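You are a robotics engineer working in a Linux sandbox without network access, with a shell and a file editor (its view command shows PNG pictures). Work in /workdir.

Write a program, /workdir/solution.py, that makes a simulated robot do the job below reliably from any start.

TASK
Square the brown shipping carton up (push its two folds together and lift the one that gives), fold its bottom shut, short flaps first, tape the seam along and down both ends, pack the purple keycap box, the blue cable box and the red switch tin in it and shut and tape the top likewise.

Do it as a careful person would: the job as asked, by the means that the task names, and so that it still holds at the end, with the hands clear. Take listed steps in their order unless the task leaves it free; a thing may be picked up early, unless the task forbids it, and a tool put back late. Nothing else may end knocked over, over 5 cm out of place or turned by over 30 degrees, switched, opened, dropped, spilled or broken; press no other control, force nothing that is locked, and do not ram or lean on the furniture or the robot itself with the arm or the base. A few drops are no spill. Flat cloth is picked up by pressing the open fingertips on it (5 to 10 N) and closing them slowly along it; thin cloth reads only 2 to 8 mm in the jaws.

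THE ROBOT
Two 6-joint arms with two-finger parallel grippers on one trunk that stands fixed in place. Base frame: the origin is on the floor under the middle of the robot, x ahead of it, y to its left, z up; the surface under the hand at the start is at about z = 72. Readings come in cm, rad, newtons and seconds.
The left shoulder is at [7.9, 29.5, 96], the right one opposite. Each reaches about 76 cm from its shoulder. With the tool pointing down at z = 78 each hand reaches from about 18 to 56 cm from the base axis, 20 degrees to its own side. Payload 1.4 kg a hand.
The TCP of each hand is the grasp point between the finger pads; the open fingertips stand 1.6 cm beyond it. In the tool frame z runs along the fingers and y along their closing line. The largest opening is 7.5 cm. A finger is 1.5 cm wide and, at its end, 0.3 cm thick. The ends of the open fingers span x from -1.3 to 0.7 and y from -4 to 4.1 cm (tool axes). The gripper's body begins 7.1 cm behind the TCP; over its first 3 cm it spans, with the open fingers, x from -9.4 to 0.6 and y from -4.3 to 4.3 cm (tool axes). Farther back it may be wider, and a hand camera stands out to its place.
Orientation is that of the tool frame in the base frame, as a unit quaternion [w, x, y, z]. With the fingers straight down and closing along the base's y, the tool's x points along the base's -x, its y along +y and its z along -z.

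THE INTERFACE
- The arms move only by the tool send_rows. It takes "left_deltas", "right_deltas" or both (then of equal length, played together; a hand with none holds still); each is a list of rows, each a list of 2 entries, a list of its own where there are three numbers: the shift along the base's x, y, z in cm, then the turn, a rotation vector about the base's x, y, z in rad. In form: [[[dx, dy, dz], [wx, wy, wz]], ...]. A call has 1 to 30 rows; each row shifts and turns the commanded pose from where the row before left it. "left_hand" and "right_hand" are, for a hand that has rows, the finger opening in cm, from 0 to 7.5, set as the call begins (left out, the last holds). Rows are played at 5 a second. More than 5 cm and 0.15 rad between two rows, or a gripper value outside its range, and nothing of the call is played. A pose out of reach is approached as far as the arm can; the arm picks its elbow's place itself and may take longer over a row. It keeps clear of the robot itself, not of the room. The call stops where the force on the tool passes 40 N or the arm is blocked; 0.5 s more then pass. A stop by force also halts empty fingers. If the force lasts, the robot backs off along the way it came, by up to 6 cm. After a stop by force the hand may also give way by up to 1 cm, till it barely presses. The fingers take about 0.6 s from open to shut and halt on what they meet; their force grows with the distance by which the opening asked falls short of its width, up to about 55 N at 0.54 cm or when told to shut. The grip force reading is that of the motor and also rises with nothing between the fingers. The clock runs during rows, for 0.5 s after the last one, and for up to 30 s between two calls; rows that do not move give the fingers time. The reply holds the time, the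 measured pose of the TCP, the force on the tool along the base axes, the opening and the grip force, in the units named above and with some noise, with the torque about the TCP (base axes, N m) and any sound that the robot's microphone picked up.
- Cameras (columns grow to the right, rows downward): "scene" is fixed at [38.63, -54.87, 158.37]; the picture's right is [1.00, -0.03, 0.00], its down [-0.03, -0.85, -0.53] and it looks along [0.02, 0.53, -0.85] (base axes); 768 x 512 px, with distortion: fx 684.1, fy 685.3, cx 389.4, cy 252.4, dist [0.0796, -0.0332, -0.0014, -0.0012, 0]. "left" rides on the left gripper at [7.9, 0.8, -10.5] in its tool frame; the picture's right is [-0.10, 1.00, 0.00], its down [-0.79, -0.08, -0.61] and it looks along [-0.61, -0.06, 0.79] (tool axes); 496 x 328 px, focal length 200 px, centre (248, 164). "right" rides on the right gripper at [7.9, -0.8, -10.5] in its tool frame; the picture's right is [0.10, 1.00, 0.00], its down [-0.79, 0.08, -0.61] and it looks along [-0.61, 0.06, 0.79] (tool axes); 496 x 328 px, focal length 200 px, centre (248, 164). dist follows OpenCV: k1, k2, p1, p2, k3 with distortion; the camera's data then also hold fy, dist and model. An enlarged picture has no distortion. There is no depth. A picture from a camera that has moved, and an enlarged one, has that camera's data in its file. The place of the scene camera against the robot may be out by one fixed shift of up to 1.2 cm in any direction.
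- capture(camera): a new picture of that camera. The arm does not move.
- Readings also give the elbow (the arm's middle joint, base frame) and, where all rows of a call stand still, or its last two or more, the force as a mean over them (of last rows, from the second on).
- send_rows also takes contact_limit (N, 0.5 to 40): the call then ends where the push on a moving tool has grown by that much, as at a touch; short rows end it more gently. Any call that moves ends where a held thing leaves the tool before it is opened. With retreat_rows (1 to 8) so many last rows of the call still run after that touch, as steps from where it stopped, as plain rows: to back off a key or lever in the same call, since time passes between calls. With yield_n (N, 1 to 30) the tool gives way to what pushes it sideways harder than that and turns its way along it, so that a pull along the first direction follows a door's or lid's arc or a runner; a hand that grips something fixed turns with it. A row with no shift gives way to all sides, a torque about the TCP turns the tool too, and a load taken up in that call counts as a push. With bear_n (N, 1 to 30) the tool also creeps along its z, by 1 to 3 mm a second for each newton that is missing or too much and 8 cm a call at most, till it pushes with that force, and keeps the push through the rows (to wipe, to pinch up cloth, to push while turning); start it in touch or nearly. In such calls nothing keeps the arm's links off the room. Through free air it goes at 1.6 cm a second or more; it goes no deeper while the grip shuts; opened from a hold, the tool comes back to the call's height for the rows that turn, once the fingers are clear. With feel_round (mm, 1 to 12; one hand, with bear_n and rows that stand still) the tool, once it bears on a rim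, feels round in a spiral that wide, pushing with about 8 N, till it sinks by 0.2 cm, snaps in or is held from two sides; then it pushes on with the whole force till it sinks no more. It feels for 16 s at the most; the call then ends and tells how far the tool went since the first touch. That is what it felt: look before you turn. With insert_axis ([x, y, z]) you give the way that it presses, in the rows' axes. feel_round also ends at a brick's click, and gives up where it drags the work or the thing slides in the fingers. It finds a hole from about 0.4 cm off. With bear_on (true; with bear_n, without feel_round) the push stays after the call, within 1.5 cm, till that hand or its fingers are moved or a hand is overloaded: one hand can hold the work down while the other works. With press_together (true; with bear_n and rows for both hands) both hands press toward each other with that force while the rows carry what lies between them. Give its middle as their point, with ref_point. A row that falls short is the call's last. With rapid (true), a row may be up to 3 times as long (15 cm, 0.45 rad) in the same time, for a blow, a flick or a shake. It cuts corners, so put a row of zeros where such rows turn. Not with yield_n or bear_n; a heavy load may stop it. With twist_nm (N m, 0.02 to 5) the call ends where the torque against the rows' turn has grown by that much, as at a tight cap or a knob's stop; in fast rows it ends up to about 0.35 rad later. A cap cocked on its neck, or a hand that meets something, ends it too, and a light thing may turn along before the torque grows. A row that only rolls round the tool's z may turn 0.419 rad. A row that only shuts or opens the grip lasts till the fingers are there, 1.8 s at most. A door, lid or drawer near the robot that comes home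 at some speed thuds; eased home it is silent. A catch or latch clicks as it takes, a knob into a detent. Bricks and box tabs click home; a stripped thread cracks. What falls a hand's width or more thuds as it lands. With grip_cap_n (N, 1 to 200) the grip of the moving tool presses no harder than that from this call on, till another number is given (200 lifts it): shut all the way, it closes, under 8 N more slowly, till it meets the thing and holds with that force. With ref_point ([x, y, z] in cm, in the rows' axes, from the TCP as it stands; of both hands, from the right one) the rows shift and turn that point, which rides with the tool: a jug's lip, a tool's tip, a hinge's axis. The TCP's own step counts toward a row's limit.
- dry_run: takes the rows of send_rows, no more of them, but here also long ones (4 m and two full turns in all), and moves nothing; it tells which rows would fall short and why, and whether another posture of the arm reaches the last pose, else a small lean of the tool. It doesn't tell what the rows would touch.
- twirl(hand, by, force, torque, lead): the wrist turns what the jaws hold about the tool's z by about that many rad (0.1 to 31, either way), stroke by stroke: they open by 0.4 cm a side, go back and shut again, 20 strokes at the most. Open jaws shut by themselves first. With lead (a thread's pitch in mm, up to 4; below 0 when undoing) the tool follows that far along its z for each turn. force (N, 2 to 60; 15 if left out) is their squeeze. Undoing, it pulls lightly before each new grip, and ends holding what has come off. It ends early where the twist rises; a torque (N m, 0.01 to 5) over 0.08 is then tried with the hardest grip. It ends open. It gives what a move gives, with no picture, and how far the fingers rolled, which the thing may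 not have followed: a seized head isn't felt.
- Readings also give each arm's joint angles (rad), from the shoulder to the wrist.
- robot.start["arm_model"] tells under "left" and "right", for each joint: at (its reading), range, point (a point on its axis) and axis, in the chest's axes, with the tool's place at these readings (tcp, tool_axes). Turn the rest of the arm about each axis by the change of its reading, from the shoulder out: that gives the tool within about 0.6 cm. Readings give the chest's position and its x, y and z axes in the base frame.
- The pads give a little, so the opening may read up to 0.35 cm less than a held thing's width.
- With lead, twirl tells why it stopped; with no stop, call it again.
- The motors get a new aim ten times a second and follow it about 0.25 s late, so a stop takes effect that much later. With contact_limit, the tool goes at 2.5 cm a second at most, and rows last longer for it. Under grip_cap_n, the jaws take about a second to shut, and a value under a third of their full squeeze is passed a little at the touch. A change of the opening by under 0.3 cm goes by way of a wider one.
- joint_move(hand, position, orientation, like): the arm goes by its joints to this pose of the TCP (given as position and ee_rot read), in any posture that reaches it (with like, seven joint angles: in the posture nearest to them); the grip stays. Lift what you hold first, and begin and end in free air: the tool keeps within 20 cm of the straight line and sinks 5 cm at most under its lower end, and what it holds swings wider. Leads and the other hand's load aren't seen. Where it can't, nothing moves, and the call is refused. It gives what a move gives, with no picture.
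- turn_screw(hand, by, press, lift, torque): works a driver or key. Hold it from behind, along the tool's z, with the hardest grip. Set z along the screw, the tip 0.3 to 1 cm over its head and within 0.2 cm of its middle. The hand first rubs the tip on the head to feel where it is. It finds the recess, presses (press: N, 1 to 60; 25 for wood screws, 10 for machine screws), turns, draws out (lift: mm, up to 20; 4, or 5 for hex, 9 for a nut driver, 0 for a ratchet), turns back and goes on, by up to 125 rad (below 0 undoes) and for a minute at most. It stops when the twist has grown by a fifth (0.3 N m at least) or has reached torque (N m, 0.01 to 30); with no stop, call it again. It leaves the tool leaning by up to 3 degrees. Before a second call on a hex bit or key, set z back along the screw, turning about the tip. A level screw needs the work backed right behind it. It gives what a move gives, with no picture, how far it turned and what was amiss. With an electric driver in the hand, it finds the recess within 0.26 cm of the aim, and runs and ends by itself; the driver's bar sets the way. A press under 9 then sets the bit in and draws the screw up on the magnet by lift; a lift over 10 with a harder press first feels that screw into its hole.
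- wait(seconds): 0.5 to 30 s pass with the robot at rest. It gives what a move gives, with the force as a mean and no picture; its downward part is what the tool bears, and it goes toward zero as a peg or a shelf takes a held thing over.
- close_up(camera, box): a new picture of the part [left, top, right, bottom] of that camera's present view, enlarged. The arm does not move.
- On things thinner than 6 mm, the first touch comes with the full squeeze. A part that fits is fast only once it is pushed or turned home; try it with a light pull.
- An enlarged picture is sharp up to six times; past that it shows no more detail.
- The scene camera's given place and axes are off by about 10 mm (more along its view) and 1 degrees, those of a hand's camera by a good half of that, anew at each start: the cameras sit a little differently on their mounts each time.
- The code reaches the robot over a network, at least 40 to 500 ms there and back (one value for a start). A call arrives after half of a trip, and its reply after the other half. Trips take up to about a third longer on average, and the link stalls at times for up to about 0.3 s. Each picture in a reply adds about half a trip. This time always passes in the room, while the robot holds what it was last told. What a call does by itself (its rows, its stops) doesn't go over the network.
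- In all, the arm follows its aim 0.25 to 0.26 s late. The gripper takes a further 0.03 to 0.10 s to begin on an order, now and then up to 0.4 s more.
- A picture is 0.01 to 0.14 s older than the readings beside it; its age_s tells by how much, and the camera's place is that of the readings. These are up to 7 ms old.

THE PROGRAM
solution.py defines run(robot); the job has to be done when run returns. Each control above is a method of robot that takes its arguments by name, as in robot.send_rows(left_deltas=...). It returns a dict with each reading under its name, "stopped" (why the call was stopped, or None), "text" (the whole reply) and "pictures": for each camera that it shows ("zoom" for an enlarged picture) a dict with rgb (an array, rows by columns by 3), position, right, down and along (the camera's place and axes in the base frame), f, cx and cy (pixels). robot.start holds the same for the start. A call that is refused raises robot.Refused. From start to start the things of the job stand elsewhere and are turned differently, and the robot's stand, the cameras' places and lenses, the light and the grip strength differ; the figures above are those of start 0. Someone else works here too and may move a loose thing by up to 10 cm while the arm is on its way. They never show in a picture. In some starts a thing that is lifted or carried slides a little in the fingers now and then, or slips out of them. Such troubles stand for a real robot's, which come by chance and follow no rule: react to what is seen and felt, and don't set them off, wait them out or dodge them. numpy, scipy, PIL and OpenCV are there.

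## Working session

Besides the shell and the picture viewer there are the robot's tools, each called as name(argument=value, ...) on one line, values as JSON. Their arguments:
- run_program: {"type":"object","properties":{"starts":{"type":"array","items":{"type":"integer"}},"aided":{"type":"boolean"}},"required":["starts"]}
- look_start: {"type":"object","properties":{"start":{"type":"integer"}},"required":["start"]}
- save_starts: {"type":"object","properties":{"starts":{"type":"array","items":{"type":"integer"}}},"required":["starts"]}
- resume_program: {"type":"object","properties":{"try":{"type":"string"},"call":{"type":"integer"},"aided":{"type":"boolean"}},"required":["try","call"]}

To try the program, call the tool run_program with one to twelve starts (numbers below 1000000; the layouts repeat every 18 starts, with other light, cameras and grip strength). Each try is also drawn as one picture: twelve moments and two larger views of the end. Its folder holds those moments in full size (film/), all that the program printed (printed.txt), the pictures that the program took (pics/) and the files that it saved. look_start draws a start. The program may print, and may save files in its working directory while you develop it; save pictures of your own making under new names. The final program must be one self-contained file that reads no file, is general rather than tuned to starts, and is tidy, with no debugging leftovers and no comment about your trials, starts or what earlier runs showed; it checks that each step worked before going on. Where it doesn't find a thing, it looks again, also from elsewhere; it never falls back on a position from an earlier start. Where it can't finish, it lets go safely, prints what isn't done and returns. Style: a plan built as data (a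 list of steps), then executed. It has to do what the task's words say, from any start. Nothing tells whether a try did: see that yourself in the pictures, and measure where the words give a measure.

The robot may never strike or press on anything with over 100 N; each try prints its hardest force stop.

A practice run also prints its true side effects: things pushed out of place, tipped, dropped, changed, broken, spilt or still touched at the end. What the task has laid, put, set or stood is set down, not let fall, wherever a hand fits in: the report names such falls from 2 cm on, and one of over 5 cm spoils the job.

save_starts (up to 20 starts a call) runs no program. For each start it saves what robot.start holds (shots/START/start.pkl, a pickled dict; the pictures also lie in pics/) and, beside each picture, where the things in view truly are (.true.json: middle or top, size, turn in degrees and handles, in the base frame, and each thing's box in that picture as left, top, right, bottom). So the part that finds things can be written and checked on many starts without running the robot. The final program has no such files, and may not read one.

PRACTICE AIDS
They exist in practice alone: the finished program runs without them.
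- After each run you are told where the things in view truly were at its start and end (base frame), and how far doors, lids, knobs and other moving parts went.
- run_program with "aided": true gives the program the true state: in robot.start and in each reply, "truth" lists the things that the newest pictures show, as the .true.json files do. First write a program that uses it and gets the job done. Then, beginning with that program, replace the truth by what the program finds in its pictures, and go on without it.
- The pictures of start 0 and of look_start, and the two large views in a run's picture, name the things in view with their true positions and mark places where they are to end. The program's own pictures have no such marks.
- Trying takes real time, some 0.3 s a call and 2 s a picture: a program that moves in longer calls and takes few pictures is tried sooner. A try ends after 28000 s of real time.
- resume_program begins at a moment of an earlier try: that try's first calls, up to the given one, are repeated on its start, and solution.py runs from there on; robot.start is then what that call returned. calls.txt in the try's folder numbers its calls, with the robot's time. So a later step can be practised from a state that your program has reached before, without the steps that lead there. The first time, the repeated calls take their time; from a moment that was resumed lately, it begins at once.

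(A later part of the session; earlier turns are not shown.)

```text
truly, at the start (base frame, cm): brown shipping carton middle [34.0, -5.8, 73.1], turned -90.0 degrees; purple keycap box middle [36.7, 23.8, 74.4], turned -54.0 degrees; brown shipping carton inside top [29.8, -5.8, 80.7], turned -90.0 degrees; blue cable box middle [44.5, 11.5, 74.7], turned -34.0 degrees; red switch tin middle [51.9, 21.0, 75.0], turned -50.0 degrees; brown shipping carton back wall middle [34.0, -20.8, 74.0], turned to 178.0 degrees (shut 90.0, open 0.0); brown shipping carton back bottom flap middle [25.3, -20.8, 74.0], turned to 0.0 degrees (shut 90.0, open 0.0); packing board middle [37.0, -13.3, 72.4], turned -90.0 degrees; brown shipping carton left wall middle [34.0, -2.8, 73.7], turned to 2.0 degrees (shut 90.0, open 0.0); brown shipping carton front bottom flap middle [25.4, -5.8, 73.1], turned to 0.0 degrees (shut 90.0, open 0.0); brown shipping carton left bottom flap middle [25.8, -2.8, 73.7], turned to 0.0 degrees (shut 90.0, open 0.0); brown shipping carton right wall middle [33.9, -23.8, 73.3], turned to 2.0 degrees (shut 90.0, open 0.0); brown shipping carton right bottom flap middle [25.7, -23.8, 73.3], turned to -0.0 degrees (shut 90.0, open 0.0); brown shipping carton back top flap middle [42.6, -20.8, 74.0], turned to 0.0 degrees (shut 90.0, open 0.0); brown shipping carton front top flap middle [42.7, -5.9, 73.1], turned to 0.0 degrees (shut 90.0, open 0.0); brown shipping carton left top flap middle [42.3, -2.8, 73.7], turned to 0.0 degrees (shut 90.0, open 0.0)
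truly, at the end (base frame, cm): brown shipping carton middle [51.2, -11.0, 77.9], turned -44.0 degrees; folded purple t-shirt middle [29.5, 59.9, 75.1], turned -89.0 degrees; folded purple t-shirt middle [29.2, 60.2, 73.0], turned -91.0 degrees
truly, parts that move: brown shipping carton back wall turns from 90 (shut) to 0 (open) degrees: 178 at the start, 47.2 to 178 on the way, 90.2 at the end; brown shipping carton back bottom flap turns from 90 (shut) to 0 (open) degrees: 0 at the start, -3.4 to 90.3 on the way, 90 at the end; brown shipping carton left wall turns from 90 (shut) to 0 (open) degrees: 2 at the start, 2 to 132.8 on the way, 89.8 at the end; brown shipping carton front bottom flap turns from 90 (shut) to 0 (open) degrees: 0 at the start, -3.1 to 90.3 on the way, 90 at the end; brown shipping carton left bottom flap turns from 90 (shut) to 0 (open) degrees: 0 at the start, -1.5 to 133.9 on the way, 89.7 at the end; brown shipping carton right wall turns from 90 (shut) to 0 (open) degrees: 2 at the start, 2 to 132.8 on the way, 89.8 at the end; brown shipping carton right bottom flap turns from 90 (shut) to 0 (open) degrees: -0 at the start, -0 to 128.1 on the way, 89.7 at the end; brown shipping carton back top flap turns from 90 (shut) to 0 (open) degrees: 0 at the start, -3.1 to 90.3 on the way, 89.9 at the end
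23:721 24:722 clock 1512.1 T? [ 45.9 -16.6  77.9] 46 t90 w90? b 89? 90? 89? 90? t 89? 89? 89? 90?
#417 stopped in row 5 (left hand): the held thing left the tool; the commanded pose is now the  [('pack', 1970), ('put_in', 1978), ('pick', 1272)]

start 216: the program ran to its end; ended at 1333 s after 709 calls; force stops 0; side effects: none; picture: runs/077_start216/film.png
truly, at the start (base frame, cm): brown shipping carton middle [34.6, -6.6, 73.1], turned -4.0 degrees; purple keycap box middle [26.4, 23.6, 74.4], turned -135.0 degrees; brown shipping carton inside top [34.2, -10.8, 80.7], turned -4.0 degrees; blue cable box middle [37.0, 18.3, 74.7], turned -94.0 degrees; red switch tin middle [52.0, 24.0, 75.0], turned 99.0 degrees; brown shipping carton left bottom flap middle [30.9, -14.6, 73.7], turned to 0.0 degrees (shut 90.0, open 0.0); brown shipping carton left wall middle [31.6, -6.4, 73.7], turned to 2.0 degrees (shut 90.0, open 0.0); brown shipping carton front bottom flap middle [33.9, -15.2, 73.1], turned to 0.0 degrees (shut 90.0, open 0.0); packing board middle [36.2, -11.7, 72.4], turned -90.0 degrees; brown shipping carton left top flap middle [32.2, 1.8, 73.7], turned to 0.0 degrees (shut 90.0, open 0.0); brown shipping carton front top flap middle [35.2, 2.0, 73.1], turned to 0.0 degrees (shut 90.0, open 0.0); brown shipping carton back bottom flap middle [48.8, -16.4, 74.0], turned to 0.0 degrees (shut 90.0, open 0.0); brown shipping carton back wall middle [49.5, -7.8, 74.0], turned to 178.0 degrees (shut 90.0, open 0.0); brown shipping carton right bottom flap middle [51.9, -16.2, 73.3], turned to -0.0 degrees (shut 90.0, open 0.0); brown shipping carton back top flap middle [50.2, 0.8, 74.0], turned to 0.0 degrees (shut 90.0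, open 0.0); red tape gun middle [34.7, -40.5, 75.8], turned 5.0 degrees
truly, at the end (base frame, cm): brown shipping carton middle [51.4, -10.6, 77.9], turned -45.0 degrees; folded purple t-shirt middle [29.5, 59.9, 75.1], turned -89.0 degrees; folded purple t-shirt middle [29.2, 60.2, 73.0], turned -91.0 degrees; red tape gun middle [35.7, -40.7, 75.8], turned 6.0 degrees
truly, parts that move: brown shipping carton left bottom flap turns from 90 (shut) to 0 (open) degrees: 0 at the start, -4.7 to 137 on the way, 89.7 at the end; brown shipping carton left wall turns from 90 (shut) to 0 (open) degrees: 2 at the start, 2 to 134.4 on the way, 89.9 at the end; brown shipping carton front bottom flap turns from 90 (shut) to 0 (open) degrees: 0 at the start, -1.8 to 90.3 on the way, 90 at the end; brown shipping carton left top flap turns from 90 (shut) to 0 (open) degrees: 0 at the start, -2.3 to 131.1 on the way, 89.9 at the end; brown shipping carton front top flap turns from 90 (shut) to 0 (open) degrees: 0 at the start, -1.6 to 90.3 on the way, 90.3 at the end; brown shipping carton back bottom flap turns from 90 (shut) to 0 (open) degrees: 0 at the start, -1.5 to 90.3 on the way, 90 at the end; brown shipping carton back wall turns from 90 (shut) to 0 (open) degrees: 178 at the start, 45.6 to 178 on the way, 90.1 at the end; brown shipping carton right bottom flap turns from 90 (shut) to 0 (open) degrees: -0 at the start, -0.2 to 127.5 on the way, 89.7 at the end
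23:708 24:709 clock 1332.6 T? [ 46.  -16.1  77.9] 45 t90 w90? b 89? 90? 89? 90? t 89? 90? 89? 90?

start 217: the program ran to its end; ended at 1428 s after 700 calls; force stops 0; side effects: none; picture: runs/077_start217/film.png
truly, at the start (base frame, cm): brown shipping carton middle [32.3, -9.1, 73.1], turned -92.0 degrees; purple keycap box middle [34.6, 15.6, 74.4], turned 166.0 degrees; brown shipping carton inside top [28.1, -8.9, 80.7], turned -92.0 degrees; blue cable box middle [49.7, 6.5, 74.7], turned -175.0 degrees; red switch tin middle [48.9, 23.9, 74.7], turned 150.0 degrees; packing board middle [37.0, -15.3, 72.4], turned -92.0 degrees; brown shipping carton front top flap middle [40.9, -9.4, 73.1], turned to 0.0 degrees (shut 90.0, open 0.0); brown shipping carton left top flap middle [40.6, -6.4, 73.7], turned to 0.0 degrees (shut 90.0, open 0.0); brown shipping carton left wall middle [32.4, -6.1, 73.7], turned to 2.0 degrees (shut 90.0, open 0.0); brown shipping carton back wall middle [31.7, -24.1, 74.0], turned to 178.0 degrees (shut 90.0, open 0.0); brown shipping carton back top flap middle [40.4, -24.4, 74.0], turned to 0.0 degrees (shut 90.0, open 0.0); brown shipping carton left bottom flap middle [24.2, -5.8, 73.7], turned to 0.0 degrees (shut 90.0, open 0.0); brown shipping carton front bottom flap middle [23.7, -8.8, 73.1], turned to 0.0 degrees (shut 90.0, open 0.0); brown shipping carton right top flap middle [39.9, -27.4, 73.3], turned to -0.0 degrees (shut 90.0, open 0.0); brown shipping carton right wall middle [31.6, -27.1, 73.3], turned to 2.0 degrees (shut 90.0, open 0.0); brown shipping carton back bottom flap middle [23.1, -23.7, 74.0], turned to 0.0 degrees (shut 90.0, open 0.0)
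truly, at the end (base frame, cm): brown shipping carton middle [51.2, -11.0, 77.9], turned -46.0 degrees; folded purple t-shirt middle [29.5, 59.9, 75.1], turned -89.0 degrees; folded purple t-shirt middle [29.2, 60.2, 73.0], turned -91.0 degrees
truly, parts that move: brown shipping carton front top flap turns from 90 (shut) to 0 (open) degrees: 0 at the start, -2.2 to 90.3 on the way, 90.3 at the end; brown shipping carton left top flap turns from 90 (shut) to 0 (open) degrees: 0 at the start, -0.8 to 131 on the way, 89.9 at the end; brown shipping carton left wall turns from 90 (shut) to 0 (open) degrees: 2 at the start, 2 to 132.6 on the way, 89.6 at the end; brown shipping carton back wall turns from 90 (shut) to 0 (open) degrees: 178 at the start, 47.4 to 178 on the way, 90.4 at the end; brown shipping carton back top flap turns from 90 (shut) to 0 (open) degrees: 0 at the start, -2.3 to 90.3 on the way, 90 at the end; brown shipping carton left bottom flap turns from 90 (shut) to 0 (open) degrees: 0 at the start, -2.9 to 131.3 on the way, 89.7 at the end; brown shipping carton front bottom flap turns from 90 (shut) to 0 (open) degrees: 0 at the start, -2.6 to 90.3 on the way, 90 at the end; brown shipping carton right top flap turns from 90 (shut) to 0 (open) degrees: -0 at the start, -2.3 to 131.4 on the way, 89.9 at the end
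23:699 24:700 clock 1427.8 T? [ 45.8 -16.4  77.9] 44 t90 w90? b 89? 90? 89? 90? t 89? 90? 89? 90?

start 219: the program ran to its end; ended at 1478 s after 702 calls; force stops 0; side effects: none; picture: runs/077_start219/film.png
truly, at the start (base frame, cm): brown shipping carton middle [47.0, -18.9, 73.1], turned -87.0 degrees; purple keycap box middle [36.8, 5.3, 74.4], turned 102.0 degrees; brown shipping carton inside top [42.8, -19.1, 80.7], turned -87.0 degrees; blue cable box middle [47.7, -1.8, 74.7], turned -39.0 degrees; red switch tin middle [61.6, 2.9, 75.0], turned 13.0 degrees; brown shipping carton back bottom flap middle [39.2, -34.3, 74.0], turned to 0.0 degrees (shut 90.0, open 0.0); brown shipping carton front bottom flap middle [38.4, -19.4, 73.1], turned to 0.0 degrees (shut 90.0, open 0.0); brown shipping carton right bottom flap middle [39.8, -37.3, 73.3], turned to -0.0 degrees (shut 90.0, open 0.0); brown shipping carton left bottom flap middle [38.6, -16.3, 73.7], turned to 0.0 degrees (shut 90.0, open 0.0); brown shipping carton back wall middle [47.8, -33.9, 74.0], turned to 178.0 degrees (shut 90.0, open 0.0); packing board middle [48.0, -25.4, 72.4], turned -91.0 degrees; brown shipping carton right wall middle [48.0, -36.9, 73.3], turned to 2.0 degrees (shut 90.0, open 0.0); brown shipping carton left wall middle [46.9, -15.9, 73.7], turned to 2.0 degrees (shut 90.0, open 0.0); brown shipping carton back top flap middle [56.4, -33.4, 74.0], turned to 0.0 degrees (shut 90.0, open 0.0); brown shipping carton right top flap middle [56.2, -36.4, 73.3], turned to -0.0 degrees (shut 90.0, open 0.0); brown shipping carton front top flap middle [55.7, -18.4, 73.1], turned to 0.0 degrees (shut 90.0, open 0.0)
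truly, at the end (base frame, cm): brown shipping carton middle [51.7, -10.7, 77.9], turned -45.0 degrees; folded purple t-shirt middle [38.6, 45.3, 75.1], turned -92.0 degrees; folded purple t-shirt middle [39.0, 45.3, 73.0], turned -92.0 degrees; folded blue shorts middle [37.0, -101.8, 72.7], turned -91.0 degrees; folded blue shorts middle [38.5, -102.0, 74.3], turned -89.0 degrees
truly, parts that move: brown shipping carton back bottom flap turns from 90 (shut) to 0 (open) degrees: 0 at the start, -1.5 to 90.3 on the way, 90 at the end; brown shipping carton front bottom flap turns from 90 (shut) to 0 (open) degrees: 0 at the start, -2.3 to 90.3 on the way, 90 at the end; brown shipping carton right bottom flap turns from 90 (shut) to 0 (open) degrees: -0 at the start, -1.7 to 130.5 on the way, 89.7 at the end; brown shipping carton left bottom flap turns from 90 (shut) to 0 (open) degrees: 0 at the start, -0.3 to 130.3 on the way, 89.7 at the end; brown shipping carton back wall turns from 90 (shut) to 0 (open) degrees: 178 at the start, 47.8 to 178 on the way, 90.1 at the end; brown shipping carton right wall turns from 90 (shut) to 0 (open) degrees: 2 at the start, 2 to 132.2 on the way, 89.9 at the end; brown shipping carton left wall turns from 90 (shut) to 0 (open) degrees: 2 at the start, 2 to 132.2 on the way, 89.9 at the end; brown shipping carton back top flap turns from 90 (shut) to 0 (open) degrees: 0 at the start, -2 to 90.3 on the way, 89.9 at the end
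23:701 24:702 clock 1478.0 T? [ 46.2 -16.1  77.9] 45 t90 w90? b 89? 90? 89? 90? t 89? 89? 89? 90?

start 220: the program ran to its end; ended at 1556 s after 756 calls; force stops 1, the hardest at 40 N; side effects: none; picture: runs/077_start220/film.png
truly, at the start (base frame, cm): purple keycap box middle [48.4, 21.3, 74.2], turned 127.0 degrees; brown shipping carton inside top [34.2, -11.1, 80.7], turned -90.0 degrees; blue cable box middle [42.9, 7.6, 74.7], turned -68.0 degrees; red switch tin middle [54.6, 3.0, 75.0], turned 14.0 degrees; folded purple t-shirt middle [34.5, 54.9, 75.1], turned -89.0 degrees; folded purple t-shirt middle [34.2, 55.2, 73.0], turned -91.0 degrees; brown shipping carton left wall middle [38.4, -8.1, 73.7], turned to 2.0 degrees (shut 90.0, open 0.0); packing board middle [41.3, -18.6, 72.4], turned -90.0 degrees; brown shipping carton front bottom flap middle [29.7, -11.1, 73.1], turned to 0.0 degrees (shut 90.0, open 0.0); brown shipping carton left bottom flap middle [30.2, -8.1, 73.7], turned to 0.0 degrees (shut 90.0, open 0.0); brown shipping carton back wall middle [38.3, -26.1, 74.0], turned to 178.0 degrees (shut 90.0, open 0.0); brown shipping carton back bottom flap middle [29.7, -26.1, 74.0], turned to 0.0 degrees (shut 90.0, open 0.0); brown shipping carton front top flap middle [47.0, -11.2, 73.1], turned to 0.0 degrees (shut 90.0, open 0.0); brown shipping carton left top flap middle [46.6, -8.2, 73.7], turned to 0.0 degrees (shut 90.0, open 0.0); brown shipping carton right wall middle [38.3, -29.2, 73.3], turned to 2.0 degrees (shut 90.0, open 0.0); brown shipping carton back top flap middle [46.9, -26.2, 74.0], turned to 0.0 degrees (shut 90.0, open 0.0)
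truly, at the end (base frame, cm): brown shipping carton middle [51.1, -11.6, 77.9], turned -46.0 degrees; purple keycap box middle [48.9, -22.6, 75.1], turned 45.0 degrees; brown shipping carton back top flap middle [42.3, -20.3, 85.0], turned to 52.6 degrees (shut 90.0, open 0.0); brown shipping carton front top flap middle [49.0, -13.7, 85.2], turned to 50.6 degrees (shut 90.0, open 0.0); brown shipping carton left top flap middle [40.8, -12.1, 82.5], turned to 87.1 degrees (shut 90.0, open 0.0); brown shipping carton right top flap middle [50.5, -22.0, 82.5], turned to 87.3 degrees (shut 90.0, open 0.0); brown shipping carton back wall middle [40.2, -22.4, 77.9], turned to 90.2 degrees (shut 90.0, open 0.0); brown shipping carton left wall middle [38.2, -9.4, 77.9], turned to 89.8 degrees (shut 90.0, open 0.0); brown shipping carton back bottom flap middle [42.9, -19.8, 73.1], turned to 89.9 degrees (shut 90.0, open 0.0); brown shipping carton right wall middle [53.1, -24.7, 77.9], turned to 89.8 degrees (shut 90.0, open 0.0); packing board middle [41.4, -18.7, 72.4], turned -90.0 degrees; brown shipping carton front bottom flap middle [48.4, -14.3, 73.1], turned to 89.9 degrees (shut 90.0, open 0.0); brown shipping carton right bottom flap middle [50.5, -21.9, 73.5], turned to 89.7 degrees (shut 90.0, open 0.0); folded purple t-shirt middle [34.5, 54.9, 75.1], turned -89.0 degrees; folded purple t-shirt middle [34.2, 55.2, 73.0], turned -91.0 degrees
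truly, parts that move: brown shipping carton left wall turns from 90 (shut) to 0 (open) degrees: 2 at the start, 2 to 135 on the way, 89.8 at the end; brown shipping carton front bottom flap turns from 90 (shut) to 0 (open) degrees: 0 at the start, -2.2 to 90.3 on the way, 89.9 at the end; brown shipping carton left bottom flap turns from 90 (shut) to 0 (open) degrees: 0 at the start, -1.1 to 142.1 on the way, 89.7 at the end; brown shipping carton back wall turns from 90 (shut) to 0 (open) degrees: 178 at the start, 45 to 178 on the way, 90.2 at the end; brown shipping carton back bottom flap turns from 90 (shut) to 0 (open) degrees: 0 at the start, -1.4 to 90.3 on the way, 89.9 at the end; brown shipping carton front top flap turns from 90 (shut) to 0 (open) degrees: 0 at the start, -0.4 to 87.3 on the way, 50.6 at the end; brown shipping carton left top flap turns from 90 (shut) to 0 (open) degrees: 0 at the start, -1.9 to 128.9 on the way, 87.1 at the end; brown shipping carton right wall turns from 90 (shut) to 0 (open) degrees: 2 at the start, 2 to 135 on the way, 89.8 at the end
20:611 21:626 clock None T [ 45.7 -17.   77.9] 44 t90 w90 b 89? 89 89 89 t 87 52 87 50
#80 stopped in row 5 (left hand): the force on the tool passed its limit at 40 N (the readings [('make_room', 1331), ('set_aside', 1323), ('put_down', 1281)]
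#491 a move fell short [('pack', 1970), ('<lambda>', 2198), ('put_in', 2197)]
#664 stopped in row 27 (right hand): the held thing left the tool; the commanded pose is now th [('seal', 1849), ('tape', 1796), ('go', 971)]
#697 the tape gun is not to be seen [('seal', 1845), ('turn_gun', 1403), ('have_gun_at', 1394)]
#724 the tape gun is not to be seen [('seal', 1845), ('turn_gun', 1403), ('have_gun_at', 1394)]
#750 the tape gun is not to be seen [('seal', 1845), ('turn_gun', 1403), ('have_gun_at', 1394)]
FAIL #753 RuntimeError('too many troubles') [('run', 2205), ('steps', 2165), ('attempt', 2072), ('DEBUG_TROUBLE', 2155)] T [ 45.7 -17.   77.9] 44 t90 w90 b 89? 89 89 89 t 87 52 87 50

start 230: the program ran to its end; ended at 1553 s after 745 calls; force stops 0; side effects: none; picture: runs/077_start230/film.png
truly, at the start (base frame, cm): purple keycap box middle [35.2, 11.8, 74.4], turned 154.0 degrees; brown shipping carton inside top [31.4, -10.9, 80.7], turned -99.0 degrees; blue cable box middle [49.5, 12.6, 74.7], turned 4.0 degrees; red switch tin middle [54.0, -3.8, 75.0], turned 119.0 degrees; brown shipping carton back wall middle [33.1, -26.4, 74.0], turned to 178.0 degrees (shut 90.0, open 0.0); brown shipping carton back top flap middle [41.6, -27.8, 74.0], turned to 0.0 degrees (shut 90.0, open 0.0); packing board middle [37.9, -24.3, 72.4], turned -92.0 degrees; brown shipping carton right wall middle [32.6, -29.4, 73.3], turned to 2.0 degrees (shut 90.0, open 0.0); brown shipping carton right top flap middle [40.7, -30.7, 73.3], turned to -0.0 degrees (shut 90.0, open 0.0); brown shipping carton back bottom flap middle [24.6, -25.0, 74.0], turned to 0.0 degrees (shut 90.0, open 0.0); brown shipping carton front top flap middle [44.0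, -13.0, 73.1], turned to 0.0 degrees (shut 90.0, open 0.0); brown shipping carton left wall middle [36.0, -8.6, 73.7], turned to 2.0 degrees (shut 90.0, open 0.0); brown shipping carton left top flap middle [44.1, -10.0, 73.7], turned to 0.0 degrees (shut 90.0, open 0.0); brown shipping carton right bottom flap middle [24.5, -28.0, 73.3], turned to -0.0 degrees (shut 90.0, open 0.0); brown shipping carton front bottom flap middle [27.0, -10.2, 73.1], turned to 0.0 degrees (shut 90.0, open 0.0); brown shipping carton left bottom flap middle [27.9, -7.3, 73.7], turned to 0.0 degrees (shut 90.0, open 0.0)
truly, at the end (base frame, cm): brown shipping carton middle [50.8, -10.7, 77.9], turned -44.0 degrees; folded blue shorts middle [28.5, -97.0, 74.3], turned -89.0 degrees; folded blue shorts middle [27.0, -96.8, 72.7], turned -91.0 degrees; red tape gun middle [37.2, -52.9, 75.8], turned 3.0 degrees; yellow tray middle [52.2, -75.5, 73.5], turned -90.0 degrees; folded purple t-shirt middle [29.5, 49.9, 75.1], turned -89.0 degrees; folded purple t-shirt middle [29.2, 50.2, 73.0], turned -91.0 degrees; blue shorts middle [52.1, -97.3, 73.9], its own corners (two of the hem, then the upper outer ends) [[50.3, -96.2, 72.2], [59.0, -108.5, 73.1], [62.6, -92.4, 73.6], [61.2, -98.2, 72.1]], the middle of its top edge [60.8, -96.2, 72.9], 31% lying open
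truly, parts that move: brown shipping carton back wall turns from 90 (shut) to 0 (open) degrees: 178 at the start, 45.4 to 178 on the way, 90.1 at the end; brown shipping carton back top flap turns from 90 (shut) to 0 (open) degrees: 0 at the start, -1.4 to 90.3 on the way, 89.9 at the end; brown shipping carton right wall turns from 90 (shut) to 0 (open) degrees: 2 at the start, 2 to 134.6 on the way, 89.9 at the end; brown shipping carton right top flap turns from 90 (shut) to 0 (open) degrees: -0 at the start, -2.7 to 129 on the way, 89.8 at the end; brown shipping carton back bottom flap turns from 90 (shut) to 0 (open) degrees: 0 at the start, -1.5 to 90.3 on the way, 90 at the end; brown shipping carton front top flap turns from 90 (shut) to 0 (open) degrees: 0 at the start, -0.9 to 90.2 on the way, 90.1 at the end; brown shipping carton left wall turns from 90 (shut) to 0 (open) degrees: 2 at the start, 2 to 134.6 on the way, 89.9 at the end; brown shipping carton left top flap turns from 90 (shut) to 0 (open) degrees: 0 at the start, -0.9 to 131.1 on the way, 89.8 at the end
23:744 24:745 clock 1552.7 T? [ 45.5 -16.1  77.9] 46 t90 w90? b 89? 90? 89? 90? t 89? 89? 89? 90?

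start 221: the program ran to its end; ended at 1461 s after 699 calls; force stops 0; side effects: none; picture: runs/077_start221/film.png
truly, at the start (base frame, cm): brown shipping carton middle [48.9, -17.2, 73.1], turned -89.0 degrees; purple keycap box middle [38.4, 8.3, 74.4], turned 178.0 degrees; brown shipping carton inside top [44.7, -17.2, 80.7], turned -89.0 degrees; blue cable box middle [51.5, 3.7, 74.7], turned 100.0 degrees; red switch tin middle [59.0, 12.2, 75.0], turned -10.0 degrees; folded purple t-shirt middle [44.5, 49.9, 75.1], turned -89.0 degrees; folded purple t-shirt middle [44.2, 50.2, 73.0], turned -91.0 degrees; brown shipping carton left bottom flap middle [40.6, -14.3, 73.7], turned to 0.0 degrees (shut 90.0, open 0.0); brown shipping carton front bottom flap middle [40.3, -17.3, 73.1], turned to 0.0 degrees (shut 90.0, open 0.0); brown shipping carton left wall middle [48.9, -14.1, 73.7], turned to 2.0 degrees (shut 90.0, open 0.0); brown shipping carton back bottom flap middle [40.6, -32.3, 74.0], turned to 0.0 degrees (shut 90.0, open 0.0); brown shipping carton right bottom flap middle [41.0, -35.3, 73.3], turned to -0.0 degrees (shut 90.0, open 0.0); brown shipping carton back wall middle [49.2, -32.1, 74.0], turned to 178.0 degrees (shut 90.0, open 0.0); packing board middle [52.1, -24.6, 72.4], turned -89.0 degrees; brown shipping carton left top flap middle [57.1, -14.0, 73.7], turned to 0.0 degrees (shut 90.0, open 0.0); brown shipping carton right wall middle [49.3, -35.2, 73.3], turned to 2.0 degrees (shut 90.0, open 0.0)
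truly, at the end (base frame, cm): brown shipping carton middle [51.0, -10.2, 77.9], turned -45.0 degrees; folded purple t-shirt middle [44.5, 49.9, 75.1], turned -89.0 degrees; folded purple t-shirt middle [44.2, 50.2, 73.0], turned -91.0 degrees
truly, parts that move: brown shipping carton left bottom flap turns from 90 (shut) to 0 (open) degrees: 0 at the start, -0.7 to 127.5 on the way, 89.7 at the end; brown shipping carton front bottom flap turns from 90 (shut) to 0 (open) degrees: 0 at the start, -1.9 to 90.3 on the way, 90 at the end; brown shipping carton left wall turns from 90 (shut) to 0 (open) degrees: 2 at the start, 2 to 133.5 on the way, 89.9 at the end; brown shipping carton back bottom flap turns from 90 (shut) to 0 (open) degrees: 0 at the start, -1.5 to 90.3 on the way, 90 at the end; brown shipping carton right bottom flap turns from 90 (shut) to 0 (open) degrees: -0 at the start, -1.8 to 133.1 on the way, 89.7 at the end; brown shipping carton back wall turns from 90 (shut) to 0 (open) degrees: 178 at the start, 46.5 to 178 on the way, 90.1 at the end; brown shipping carton left top flap turns from 90 (shut) to 0 (open) degrees: 0 at the start, -1.1 to 128.5 on the way, 90 at the end; brown shipping carton right wall turns from 90 (shut) to 0 (open) degrees: 2 at the start, 2 to 133.5 on the way, 89.9 at the end
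23:698 24:699 clock 1460.6 T? [ 45.5 -15.7  77.9] 45 t90 w90? b 89? 90? 89? 90? t 90? 90? 90? 90?

start 225: the program ran to its end; ended at 1509 s after 710 calls; force stops 0; side effects: none; picture: runs/077_start225/film.png
truly, at the start (base frame, cm): brown shipping carton middle [35.5, -10.0, 73.1], turned -24.0 degrees; purple keycap box middle [27.7, 22.7, 74.2], turned 172.0 degrees; brown shipping carton inside top [33.8, -13.8, 80.7], turned -24.0 degrees; blue cable box middle [57.6, 15.2, 74.7], turned -169.0 degrees; red switch tin middle [47.6, 9.6, 75.0], turned 110.0 degrees; brown shipping carton left bottom flap middle [29.4, -16.3, 73.7], turned to 0.0 degrees (shut 90.0, open 0.0); folded purple t-shirt middle [29.5, 59.9, 75.1], turned -89.0 degrees; brown shipping carton front bottom flap middle [32.0, -17.9, 73.1], turned to 0.0 degrees (shut 90.0, open 0.0); brown shipping carton left wall middle [32.7, -8.7, 73.7], turned to 2.0 degrees (shut 90.0, open 0.0); folded purple t-shirt middle [29.2, 60.2, 73.0], turned -91.0 degrees; packing board middle [38.2, -16.3, 72.4], turned -91.0 degrees; brown shipping carton left top flap middle [36.0, -1.2, 73.7], turned to 0.0 degrees (shut 90.0, open 0.0); brown shipping carton back bottom flap middle [45.8, -23.9, 74.0], turned to 0.0 degrees (shut 90.0, open 0.0); brown shipping carton front top flap middle [39.0, -2.0, 73.1], turned to 0.0 degrees (shut 90.0, open 0.0); brown shipping carton back wall middle [49.2, -16.0, 74.0], turned to 178.0 degrees (shut 90.0, open 0.0); brown shipping carton right bottom flap middle [48.7, -24.7, 73.3], turned to -0.0 degrees (shut 90.0, open 0.0)
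truly, at the end (base frame, cm): brown shipping carton middle [51.4, -11.5, 77.9], turned -47.0 degrees; folded purple t-shirt middle [29.5, 59.9, 75.1], turned -89.0 degrees; folded purple t-shirt middle [29.2, 60.2, 73.0], turned -91.0 degrees; folded blue shorts middle [28.5, -87.0, 74.3], turned -89.0 degrees
truly, parts that move: brown shipping carton left bottom flap turns from 90 (shut) to 0 (open) degrees: 0 at the start, -2.8 to 135.6 on the way, 89.7 at the end; brown shipping carton front bottom flap turns from 90 (shut) to 0 (open) degrees: 0 at the start, -2.6 to 90.3 on the way, 90 at the end; brown shipping carton left wall turns from 90 (shut) to 0 (open) degrees: 2 at the start, 2 to 134.3 on the way, 89.7 at the end; brown shipping carton left top flap turns from 90 (shut) to 0 (open) degrees: 0 at the start, -2.1 to 130.9 on the way, 90 at the end; brown shipping carton back bottom flap turns from 90 (shut) to 0 (open) degrees: 0 at the start, -1.6 to 90.3 on the way, 90 at the end; brown shipping carton front top flap turns from 90 (shut) to 0 (open) degrees: 0 at the start, -0.8 to 90.3 on the way, 90.3 at the end; brown shipping carton back wall turns from 90 (shut) to 0 (open) degrees: 178 at the start, 45.7 to 178 on the way, 90.3 at the end; brown shipping carton right bottom flap turns from 90 (shut) to 0 (open) degrees: -0 at the start, -0.1 to 131.3 on the way, 89.7 at the end
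23:709 24:710 clock 1509.2 T? [ 45.8 -16.8  77.9] 43 t90 w90? b 89? 90? 89? 90? t 90? 90? 90? 90?

start 227: the program ran to its end; ended at 1441 s after 780 calls; force stops 0; side effects: none; picture: runs/077_start227/film.png
truly, at the start (base frame, cm): brown shipping carton middle [46.7, -13.6, 73.1], turned -46.0 degrees; purple keycap box middle [43.1, 14.8, 74.4], turned -11.0 degrees; brown shipping carton inside top [43.7, -16.5, 80.7], turned -46.0 degrees; blue cable box middle [54.8, 18.5, 74.6], turned -67.0 degrees; red switch tin middle [33.4, 6.0, 75.0], turned 11.0 degrees; brown shipping carton left bottom flap middle [38.7, -17.1, 73.7], turned to 0.0 degrees (shut 90.0, open 0.0); brown shipping carton front bottom flap middle [40.5, -19.5, 73.1], turned to 0.0 degrees (shut 90.0, open 0.0); brown shipping carton left wall middle [44.7, -11.4, 73.7], turned to 2.0 degrees (shut 90.0, open 0.0); packing board middle [48.0, -19.9, 72.4], turned -92.0 degrees; brown shipping carton left top flap middle [50.6, -5.7, 73.7], turned to 0.0 degrees (shut 90.0, open 0.0); brown shipping carton back bottom flap middle [50.9, -30.4, 74.0], turned to 0.0 degrees (shut 90.0, open 0.0); brown shipping carton front top flap middle [53.0, -7.6, 73.1], turned to 0.0 degrees (shut 90.0, open 0.0); brown shipping carton back wall middle [57.1, -24.4, 74.0], turned to 178.0 degrees (shut 90.0, open 0.0); brown shipping carton right bottom flap middle [53.2, -32.3, 73.3], turned to -0.0 degrees (shut 90.0, open 0.0); brown shipping carton right wall middle [59.2, -26.6, 73.3], turned to 2.0 degrees (shut 90.0, open 0.0); brown shipping carton back top flap middle [63.3, -18.4, 74.0], turned to 0.0 degrees (shut 90.0, open 0.0)
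truly, at the end (base frame, cm): brown shipping carton middle [39.4, -4.8, 77.9], turned -114.0 degrees; blue cable box middle [32.3, 5.0, 75.4], turned 157.0 degrees; red switch tin middle [28.7, 0.6, 75.3], turned -13.0 degrees; folded purple t-shirt middle [39.5, 54.9, 75.1], turned -89.0 degrees; red tape gun middle [41.4, -54.5, 75.8], turned 45.0 degrees; folded purple t-shirt middle [39.2, 55.2, 73.0], turned -91.0 degrees
truly, parts that move: brown shipping carton left bottom flap turns from 90 (shut) to 0 (open) degrees: 0 at the start, -1.5 to 129.2 on the way, 89.7 at the end; brown shipping carton front bottom flap turns from 90 (shut) to 0 (open) degrees: 0 at the start, -1.5 to 90.3 on the way, 90 at the end; brown shipping carton left wall turns from 90 (shut) to 0 (open) degrees: 2 at the start, 2 to 134.8 on the way, 90.1 at the end; brown shipping carton left top flap turns from 90 (shut) to 0 (open) degrees: 0 at the start, -1.1 to 129.5 on the way, 80.7 at the end; brown shipping carton back bottom flap turns from 90 (shut) to 0 (open) degrees: 0 at the start, -3.4 to 90.3 on the way, 90 at the end; brown shipping carton front top flap turns from 90 (shut) to 0 (open) degrees: 0 at the start, -2.2 to 85.6 on the way, 13.6 at the end; brown shipping carton back wall turns from 90 (shut) to 0 (open) degrees: 178 at the start, 45.2 to 178 on the way, 89.9 at the end; brown shipping carton right bottom flap turns from 90 (shut) to 0 (open) degrees: -0 at the start, -0 to 130.6 on the way, 89.7 at the end
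GAVE UP 22 tape the top
20:588 21:604 clock 1440.5 T? [32.4 -1.6 77.9] -24 t90 w89? b 89? 90? 89? 90? t 79? 16? 80? 13?
#95 stopped in row 5 (left hand): the held thing left the tool; the commanded pose is now the  [('make_room', 1331), ('set_aside', 1314), ('pick', 1272)]
#709 the carton is not as it should be [('seal', 1852), ('see_carton', 1189)]
#741 the carton is not as it should be [('seal', 1846), ('have_at', 1635), ('see_carton', 1189)]
#755 the carton is not as it should be [('seal', 1846), ('have_at', 1635), ('see_carton', 1189)]
#770 the carton is not as it should be [('seal', 1846), ('have_at', 1635), ('see_carton', 1189)]
```

```bash
cd /workdir; ls runs/077_start227 runs/077_start220 | head -120; wc -l src/[a-z]_*.py
```

```text
runs/077_start220:
calls.txt
film
film.png
log.txt
pics
printed.txt
solution.py
state_0.pkl
state_1.pkl
state_10.pkl
state_11.pkl
state_12.pkl
state_13.pkl
state_14.pkl
state_15.pkl
state_16.pkl
state_17.pkl
state_18.pkl
state_19.pkl
state_2.pkl
state_20.pkl
state_21.pkl
state_3.pkl
state_4.pkl
state_5.pkl
state_6.pkl
state_7.pkl
state_8.pkl
state_9.pkl
v001_survey.jpg
v002_survey.jpg
v003_survey.jpg
v004_survey.jpg
v005_fail80.jpg
v006_fail80.jpg
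v007_fail80.jpg
v008_c91.jpg
v009_c91.jpg
v010_c91.jpg
v011_c91.jpg
v012_c152.jpg
v013_c157.jpg
v014_c157.jpg
v015_c157.jpg
v016_c176.jpg
v017_c176.jpg
v018_c176.jpg
v019_c180.jpg
v020_c180.jpg
v021_c180.jpg
v022_c193.jpg
v023_c193.jpg
v024_c193.jpg
v025_c198.jpg
v026_c198.jpg
v027_c198.jpg
v028_c208.jpg
v029_c208.jpg
v030_c208.jpg
v031_c211.jpg
v032_c211.jpg
v033_c211.jpg
v034_c215.jpg
v035_c215.jpg
v036_c224.jpg
v037_c224.jpg
v038_c227.jpg
v039_c227.jpg
v040_c239.jpg
v041_c239.jpg
v042_c239.jpg
v043_c253.jpg
v044_c253.jpg
v045_c253.jpg
v046_c257.jpg
v047_c257.jpg
v048_c257.jpg
v049_c275.jpg
v050_c275.jpg
v051_c278.jpg
v052_c278.jpg
v053_c291.jpg
v054_c291.jpg
v055_c294.jpg
v056_c294.jpg
v057_c299.jpg
v058_c299.jpg
v059_c299.jpg
v060_c306.jpg
v061_c306.jpg
v062_c306.jpg
v063_c319.jpg
v064_c319.jpg
v065_mid.jpg
v066_mid.jpg
v067_mid.jpg
v068_held.jpg
v069_held.jpg
v070_end.jpg
v071_end.jpg
v072_c384.jpg
v073_tape.jpg
v074_tape.jpg
v075_c395.jpg
v076_c395.jpg
v077_c395.jpg
v078_c402.jpg
v079_c402.jpg
v080_c402.jpg
v081_c406.jpg
v082_c406.jpg
v083_c406.jpg
v084_c418.jpg
v085_c418.jpg
v086_c418.jpg
v087_c421.jpg
v088_c421.jpg
v089_c421.jpg
v090_c424.jpg
   119 src/a_geom.py
   318 src/b_arms.py
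   162 src/c_things.py
   332 src/d_vision.py
   131 src/e_job.py
   146 src/f_see.py
   128 src/g_items.py
    72 src/h_gun.py
   171 src/i_square.py
   157 src/j_flaps.py
   131 src/k_tape.py
   124 src/l_pack.py
    96 src/m_plan.py
  2087 total
```

```bash
cd /workdir; cat src/k_tape.py; cat src/m_plan.py
```

```text
    # ---- taping

    def taping_place(self):
        """Where the carton's seam can be run along with the gun while the other hand holds it."""
        return 45.2, max(-16, self.gun.y + 27), 45

    def roller_goal(self, across, along, up, nose, push=(0, 0, 0)):
        """The right hand's goal for the gun's roller at a point of the carton, the nose turned ahead from straight down."""
        axes, roller = self.carton.axes, self.carton.at(across, along, up)
        G = axes @ rx(nose) @ frame(-X, -Z)
        p, force = roller + G @ (Gun.GRIP - Gun.ROLLER), axes @ push
        return p, G @ TAPING_HOLD, np.r_[force, np.cross((roller - p) / 100, force)]

    def roller(self):
        p, R = self.right.pose
        return p + R @ TAPING_HOLD.T @ (Gun.ROLLER - Gun.GRIP)

    def hold_shut(self):
        """Press both long flaps down with the left hand's fingers astride the seam."""
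        body, arm = self.body, self.left

        def fingers(up, force=0):
            far, near = sin(self.carton.flaps[SIDES])
            middle = self.carton.at((near - far) * FLAP / 2 * ramp(up, 1, 4), 6.5, up)
            return tip(middle, self.carton.axes @ ry(-5) @ rx(-40) @ rz(-90) @ DOWN, -Z * force)

        def press(up, gap, force):
            body.move({arm: fingers(up, force)}, {arm: gap}, step=.6)
            say(up, self.carton.local(arm.tip), arm.felt(arm.tip), truth())
            return self.carton.local(arm.tip)[2]
        self.approach(lambda: self.see_carton((0, 4, 0, 4)), lambda: {arm: fingers(9)}, 7.5)
        body.move({arm: fingers(7)})
        body.settle(arm)
        press(4, 7.5, 3)
        spring = press(2, 7.5, 9) - press(.8, 7.5, 12)
        if spring < .45 and self.carton.flaps[SIDES].max() < 45:
            body.move({arm: [fingers(4), fingers(9)]}, step=1)
            raise Trouble('a finger missed its long flap')
        if press(.3, 4, 10) > 1.5:
            raise Trouble('the long flaps did not shut')
        self.carton = self.carton.bent(ENDS + SIDES, 90)

    def take_gun(self):
        self.grasp_gun(TAPING_HOLD)
        self.body.move({self.right: self.right.by(Z * 10)}, step=1.5)
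        self.check_grip(self.right, 2.1, Gun.name)

    def tape(self):
        """Run one strip up the right end, along the seam and down the left end, and pull it off the roll."""
        body, left, right, carton = self.body, self.left, self.right, self.carton
        across = 0

        def roll(along, up, nose, push_along=0, push_up=0, gain=.5):
            nonlocal across
            body.move({right: self.roller_goal(across, along, up, nose, (0, push_along, push_up))}, step=.7)
            at = carton.local(self.roller())
            across = np.clip(across - gain * at[0], -1.5, 1.5)
            say('%.1f %.1f %d' % (along, up, nose), at, (right.felt(self.roller()) @ carton.axes).round(), *re.findall(r'rip|snap', G['r']['text'].partition('heard:')[2].split('\n')[0]))
            return at[1:]
        self.go(right, self.roller_goal(0, -15.5, -6.3, 15))
        roll(-14, -6.3, 15, gain=1)
        wall = roll(-11.8, -6.3, 15, 5.5)[0]
        for aim in -4.3, -2.3, -.4, .4, 1, 1.5, 2:
            up = roll(wall, aim, 15, 5.5 if aim < 0 else 4)[1]
            if up > -.3:
                break
        roll(wall - .6, up + 1, 15)
        roll(wall - .3, 3.4, 15)
        aim = edge = wall + 1.9
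        for _ in range(3):
            along = roll(aim, 3.2, 15)[0]
            if abs(along - edge) < .4:
                break
            aim += (edge - along) * .7
        up = roll(aim - .3, 1.4, 15, 0, -6)[1]
        for along in np.linspace(edge + 1, .5, 6):
            up = roll(along, up, 15, .5, -7)[1]
        say(truth()); keep('mid', self.eyes.scene(carton.centre), self.eyes.hand(left), self.eyes.hand(right))
        R = rz(-90) @ ry(-70) @ rz(40) @ DOWN
        body.move({left: [left.by(carton.axes @ shift) for shift in ((0, 2, 3), (12, 2, 6))]})
        self.go(left, tip(carton.at(10, 2, 4), R), 0)
        body.move({left: tip(carton.at(5.3, 2, 2), R)})
        body.settle(left)
        body.move({left: tip(carton.at(5.3, 2, .5), R, -Z * 12)}, step=1)
        st(left); keep('held', self.eyes.scene(carton.centre), self.eyes.hand(left))
        for along, nose in (3, 0), (5, -25), (7, -52):
            up = roll(along, up, nose, 0, -6)[1]
        for aim in np.arange(8.8, 14, .8):
            top = up
            along, up = roll(aim, top, nose, 0, -5)
            if up < top - .8:
                break
        for down in 2.8, 3.4, 4:
            roll(13.6, up + .3, nose)
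            roll(13.2, top - down, nose)
            wall, up = roll(11.6, top - down, nose, -3.5)
            if up < top - 2.3:
                break
        for down in 4.4, 6, 7.4:
            roll(wall, top - down, nose, -4, -1.5)
        roll(wall + 2, top - 7, nose)
        say(truth()); keep('end', self.eyes.scene(carton.centre), self.eyes.hand(right))
        roll(15, 0, -45)
        roll(14, 7, -20)
        body.move({left: [left.by(Z * 3), left.by(vec(0, 15, 8))]})

    def seal(self):
        """Tape the flaps shut and look whether the strip lies on the seam and on both ends."""
        self.turn_gun()
        self.have_at(self.taping_place())
        self.take_gun()
        self.hold_shut()
        self.tape()
        self.put_gun()
        self.stand_back()
        self.see_carton(3)
        if not (self.taped(self.left, (0, 1, .9)) and self.taped(self.right, (-.7, -.7, .7))):
            raise Trouble('the strip does not cover the seam and both ends')

    def taped(self, arm, side):
        """Whether a hand's camera, looking from a side, sees tape on its half of the seam and down its end."""
        carton = self.carton
        picture = self.look_from(arm, carton.at(0, 10.5 * arm.sign, -3), carton.axes @ unit(side) * 22)
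        self.go(arm, arm.away)
        line = [(along, CARD) for along in (1, 3, 5, 7, 9)] + [(10.5, -down) for down in (1.5, 2.5, 3.7)]
        pixels = picture.project(np.array([[carton.at(across, along * arm.sign, up) for across in (0, -5.3, 5.3)] for along, up in line]))
        warm = np.where(picture.sample(picture.free, pixels) > .9, picture.sample(cv2.split(picture.chroma)[0], pixels), np.nan)
        contrast = warm[:, 0] - np.fmin(warm[:, 1], warm[:, 2])
        say('taped', arm.name, contrast * 10); keep('tape', picture)
        return (contrast > .2).sum() > 4 and not (contrast < .2).any()

    # ---- after a step has failed

    def let_go(self):
        """Take the push off both hands, back them out of the work and lay down what they hold."""
        body = self.body
        with suppress(Trouble):
            body.move({arm: arm.pose for arm in body.arms})
        for arm in body.arms:
            if arm.gap < 1.2:
                arm.load = None
            if self.body.room(arm, arm.q, self.obstacles()) < 2:
                if arm.gap < 3 and not arm.load:
                    body.grip(arm, 4)
                with suppress(Trouble):
                    body.move({arm: self.way_out(arm)}, step=1.5)
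        if self.right.load:
            self.put_gun()
        if self.left.load:
            self.put_down(*self.taken_from)
        self.stand_back()

    def take_stock(self):
        """Look which of the shapes that the step may have left the carton in it has."""
        if self.carton is None:
            return
        above = vec(*self.carton.centre[:2], BOARD + 12)
        pictures = [self.eyes.scene(above, 90), self.peer(self.left, above)]
        self.stand_back()
        fits = [self.fit_carton(shape, self.silhouette_search(shape, pictures[0]), pictures, 10, 8)
                for shape in (self.carton, *self.shapes)]
        seen, fit = max(fits, key=lambda found: found[1].count * found[1].share ** 3)
        if fit.share > .6:
            self.carton = seen

    def way_out(self, arm):
        """Short steps that take a hand ever farther from what is round it."""
        boxes, way = self.obstacles(BOARD), [arm.want]
        shifts = [unit(shift) * 2 for shift in np.mgrid[-1:2, -1:2, 0:2].reshape(3, -1).T if shift.any()]
        for _ in range(5):
            p, R = way[-1]
            way.append(max(((p + shift, R) for shift in [-R[:, 2] * 2, *shifts]),
                           key=lambda pose: min(self.ease(arm, [pose], boxes, None), 3) - (pose[0] - p) @ R[:, 2] / 3))
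        return way[1:]


# ---------------------------------------------------------------- the plan

def closing(side):
    return [(f'bend the left short flap of the {side} in', Job.crease, LEFT_END),
            (f'bend the right short flap of the {side} in', Job.crease, RIGHT_END),
            (f'fold the short flaps of the {side} shut', Job.fold_ends),
            (f'fold the far long flap of the {side}', Job.fold_side, FAR_SIDE),
            (f'fold the near long flap of the {side}', Job.fold_side, NEAR_SIDE),
            (f'tape the {side}', Job.seal)]


PLAN = [('find the flat carton', Job.calibrate),
        ('find the tape gun and the things to pack', Job.survey),
        ('make room on the board', Job.make_room),
        ('lay the tape gun ready', Job.turn_gun),
        ('square the carton up', Job.square),
        ('stand the carton bottom up', Job.stand),
        ('true the corners', Job.carry_by_ends, FOLD_AT),
        *closing('bottom'),
        ('turn the carton over', Job.turn_over),
        *[(f'pack the {item.name}', Job.pack, item.name) for item in ITEMS],
        *closing('top')]
TIDYING = [('put the tape gun back', Job.return_gun),
           ('take the hands away', Job.stand_back)]


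def attempt(job, name, action, *arguments):
    """Do one step, with up to four tries. Tells whether it worked."""
    job.shapes = [job.carton] if job.carton else []
    for _ in range(4):
        try:
            action(job, *arguments)
            return True
        except Exception as trouble:
            print(f'Could not {name}: {trouble}')
            DEBUG_TROUBLE(job)
        for _ in range(3):
            try:
                job.let_go()
                job.take_stock()
                break
            except Exception as trouble:
                print(f'Could not get clear: {trouble}')
    return False


def run(robot):
    job = Job(robot)
    undone = list(dropwhile(lambda step: attempt(job, *step), PLAN))
    undone += [step for step in TIDYING if not attempt(job, *step)]
    print('Not done: ' + '; '.join(name for name, *_ in undone) if undone else 'The carton is packed and taped.')
```

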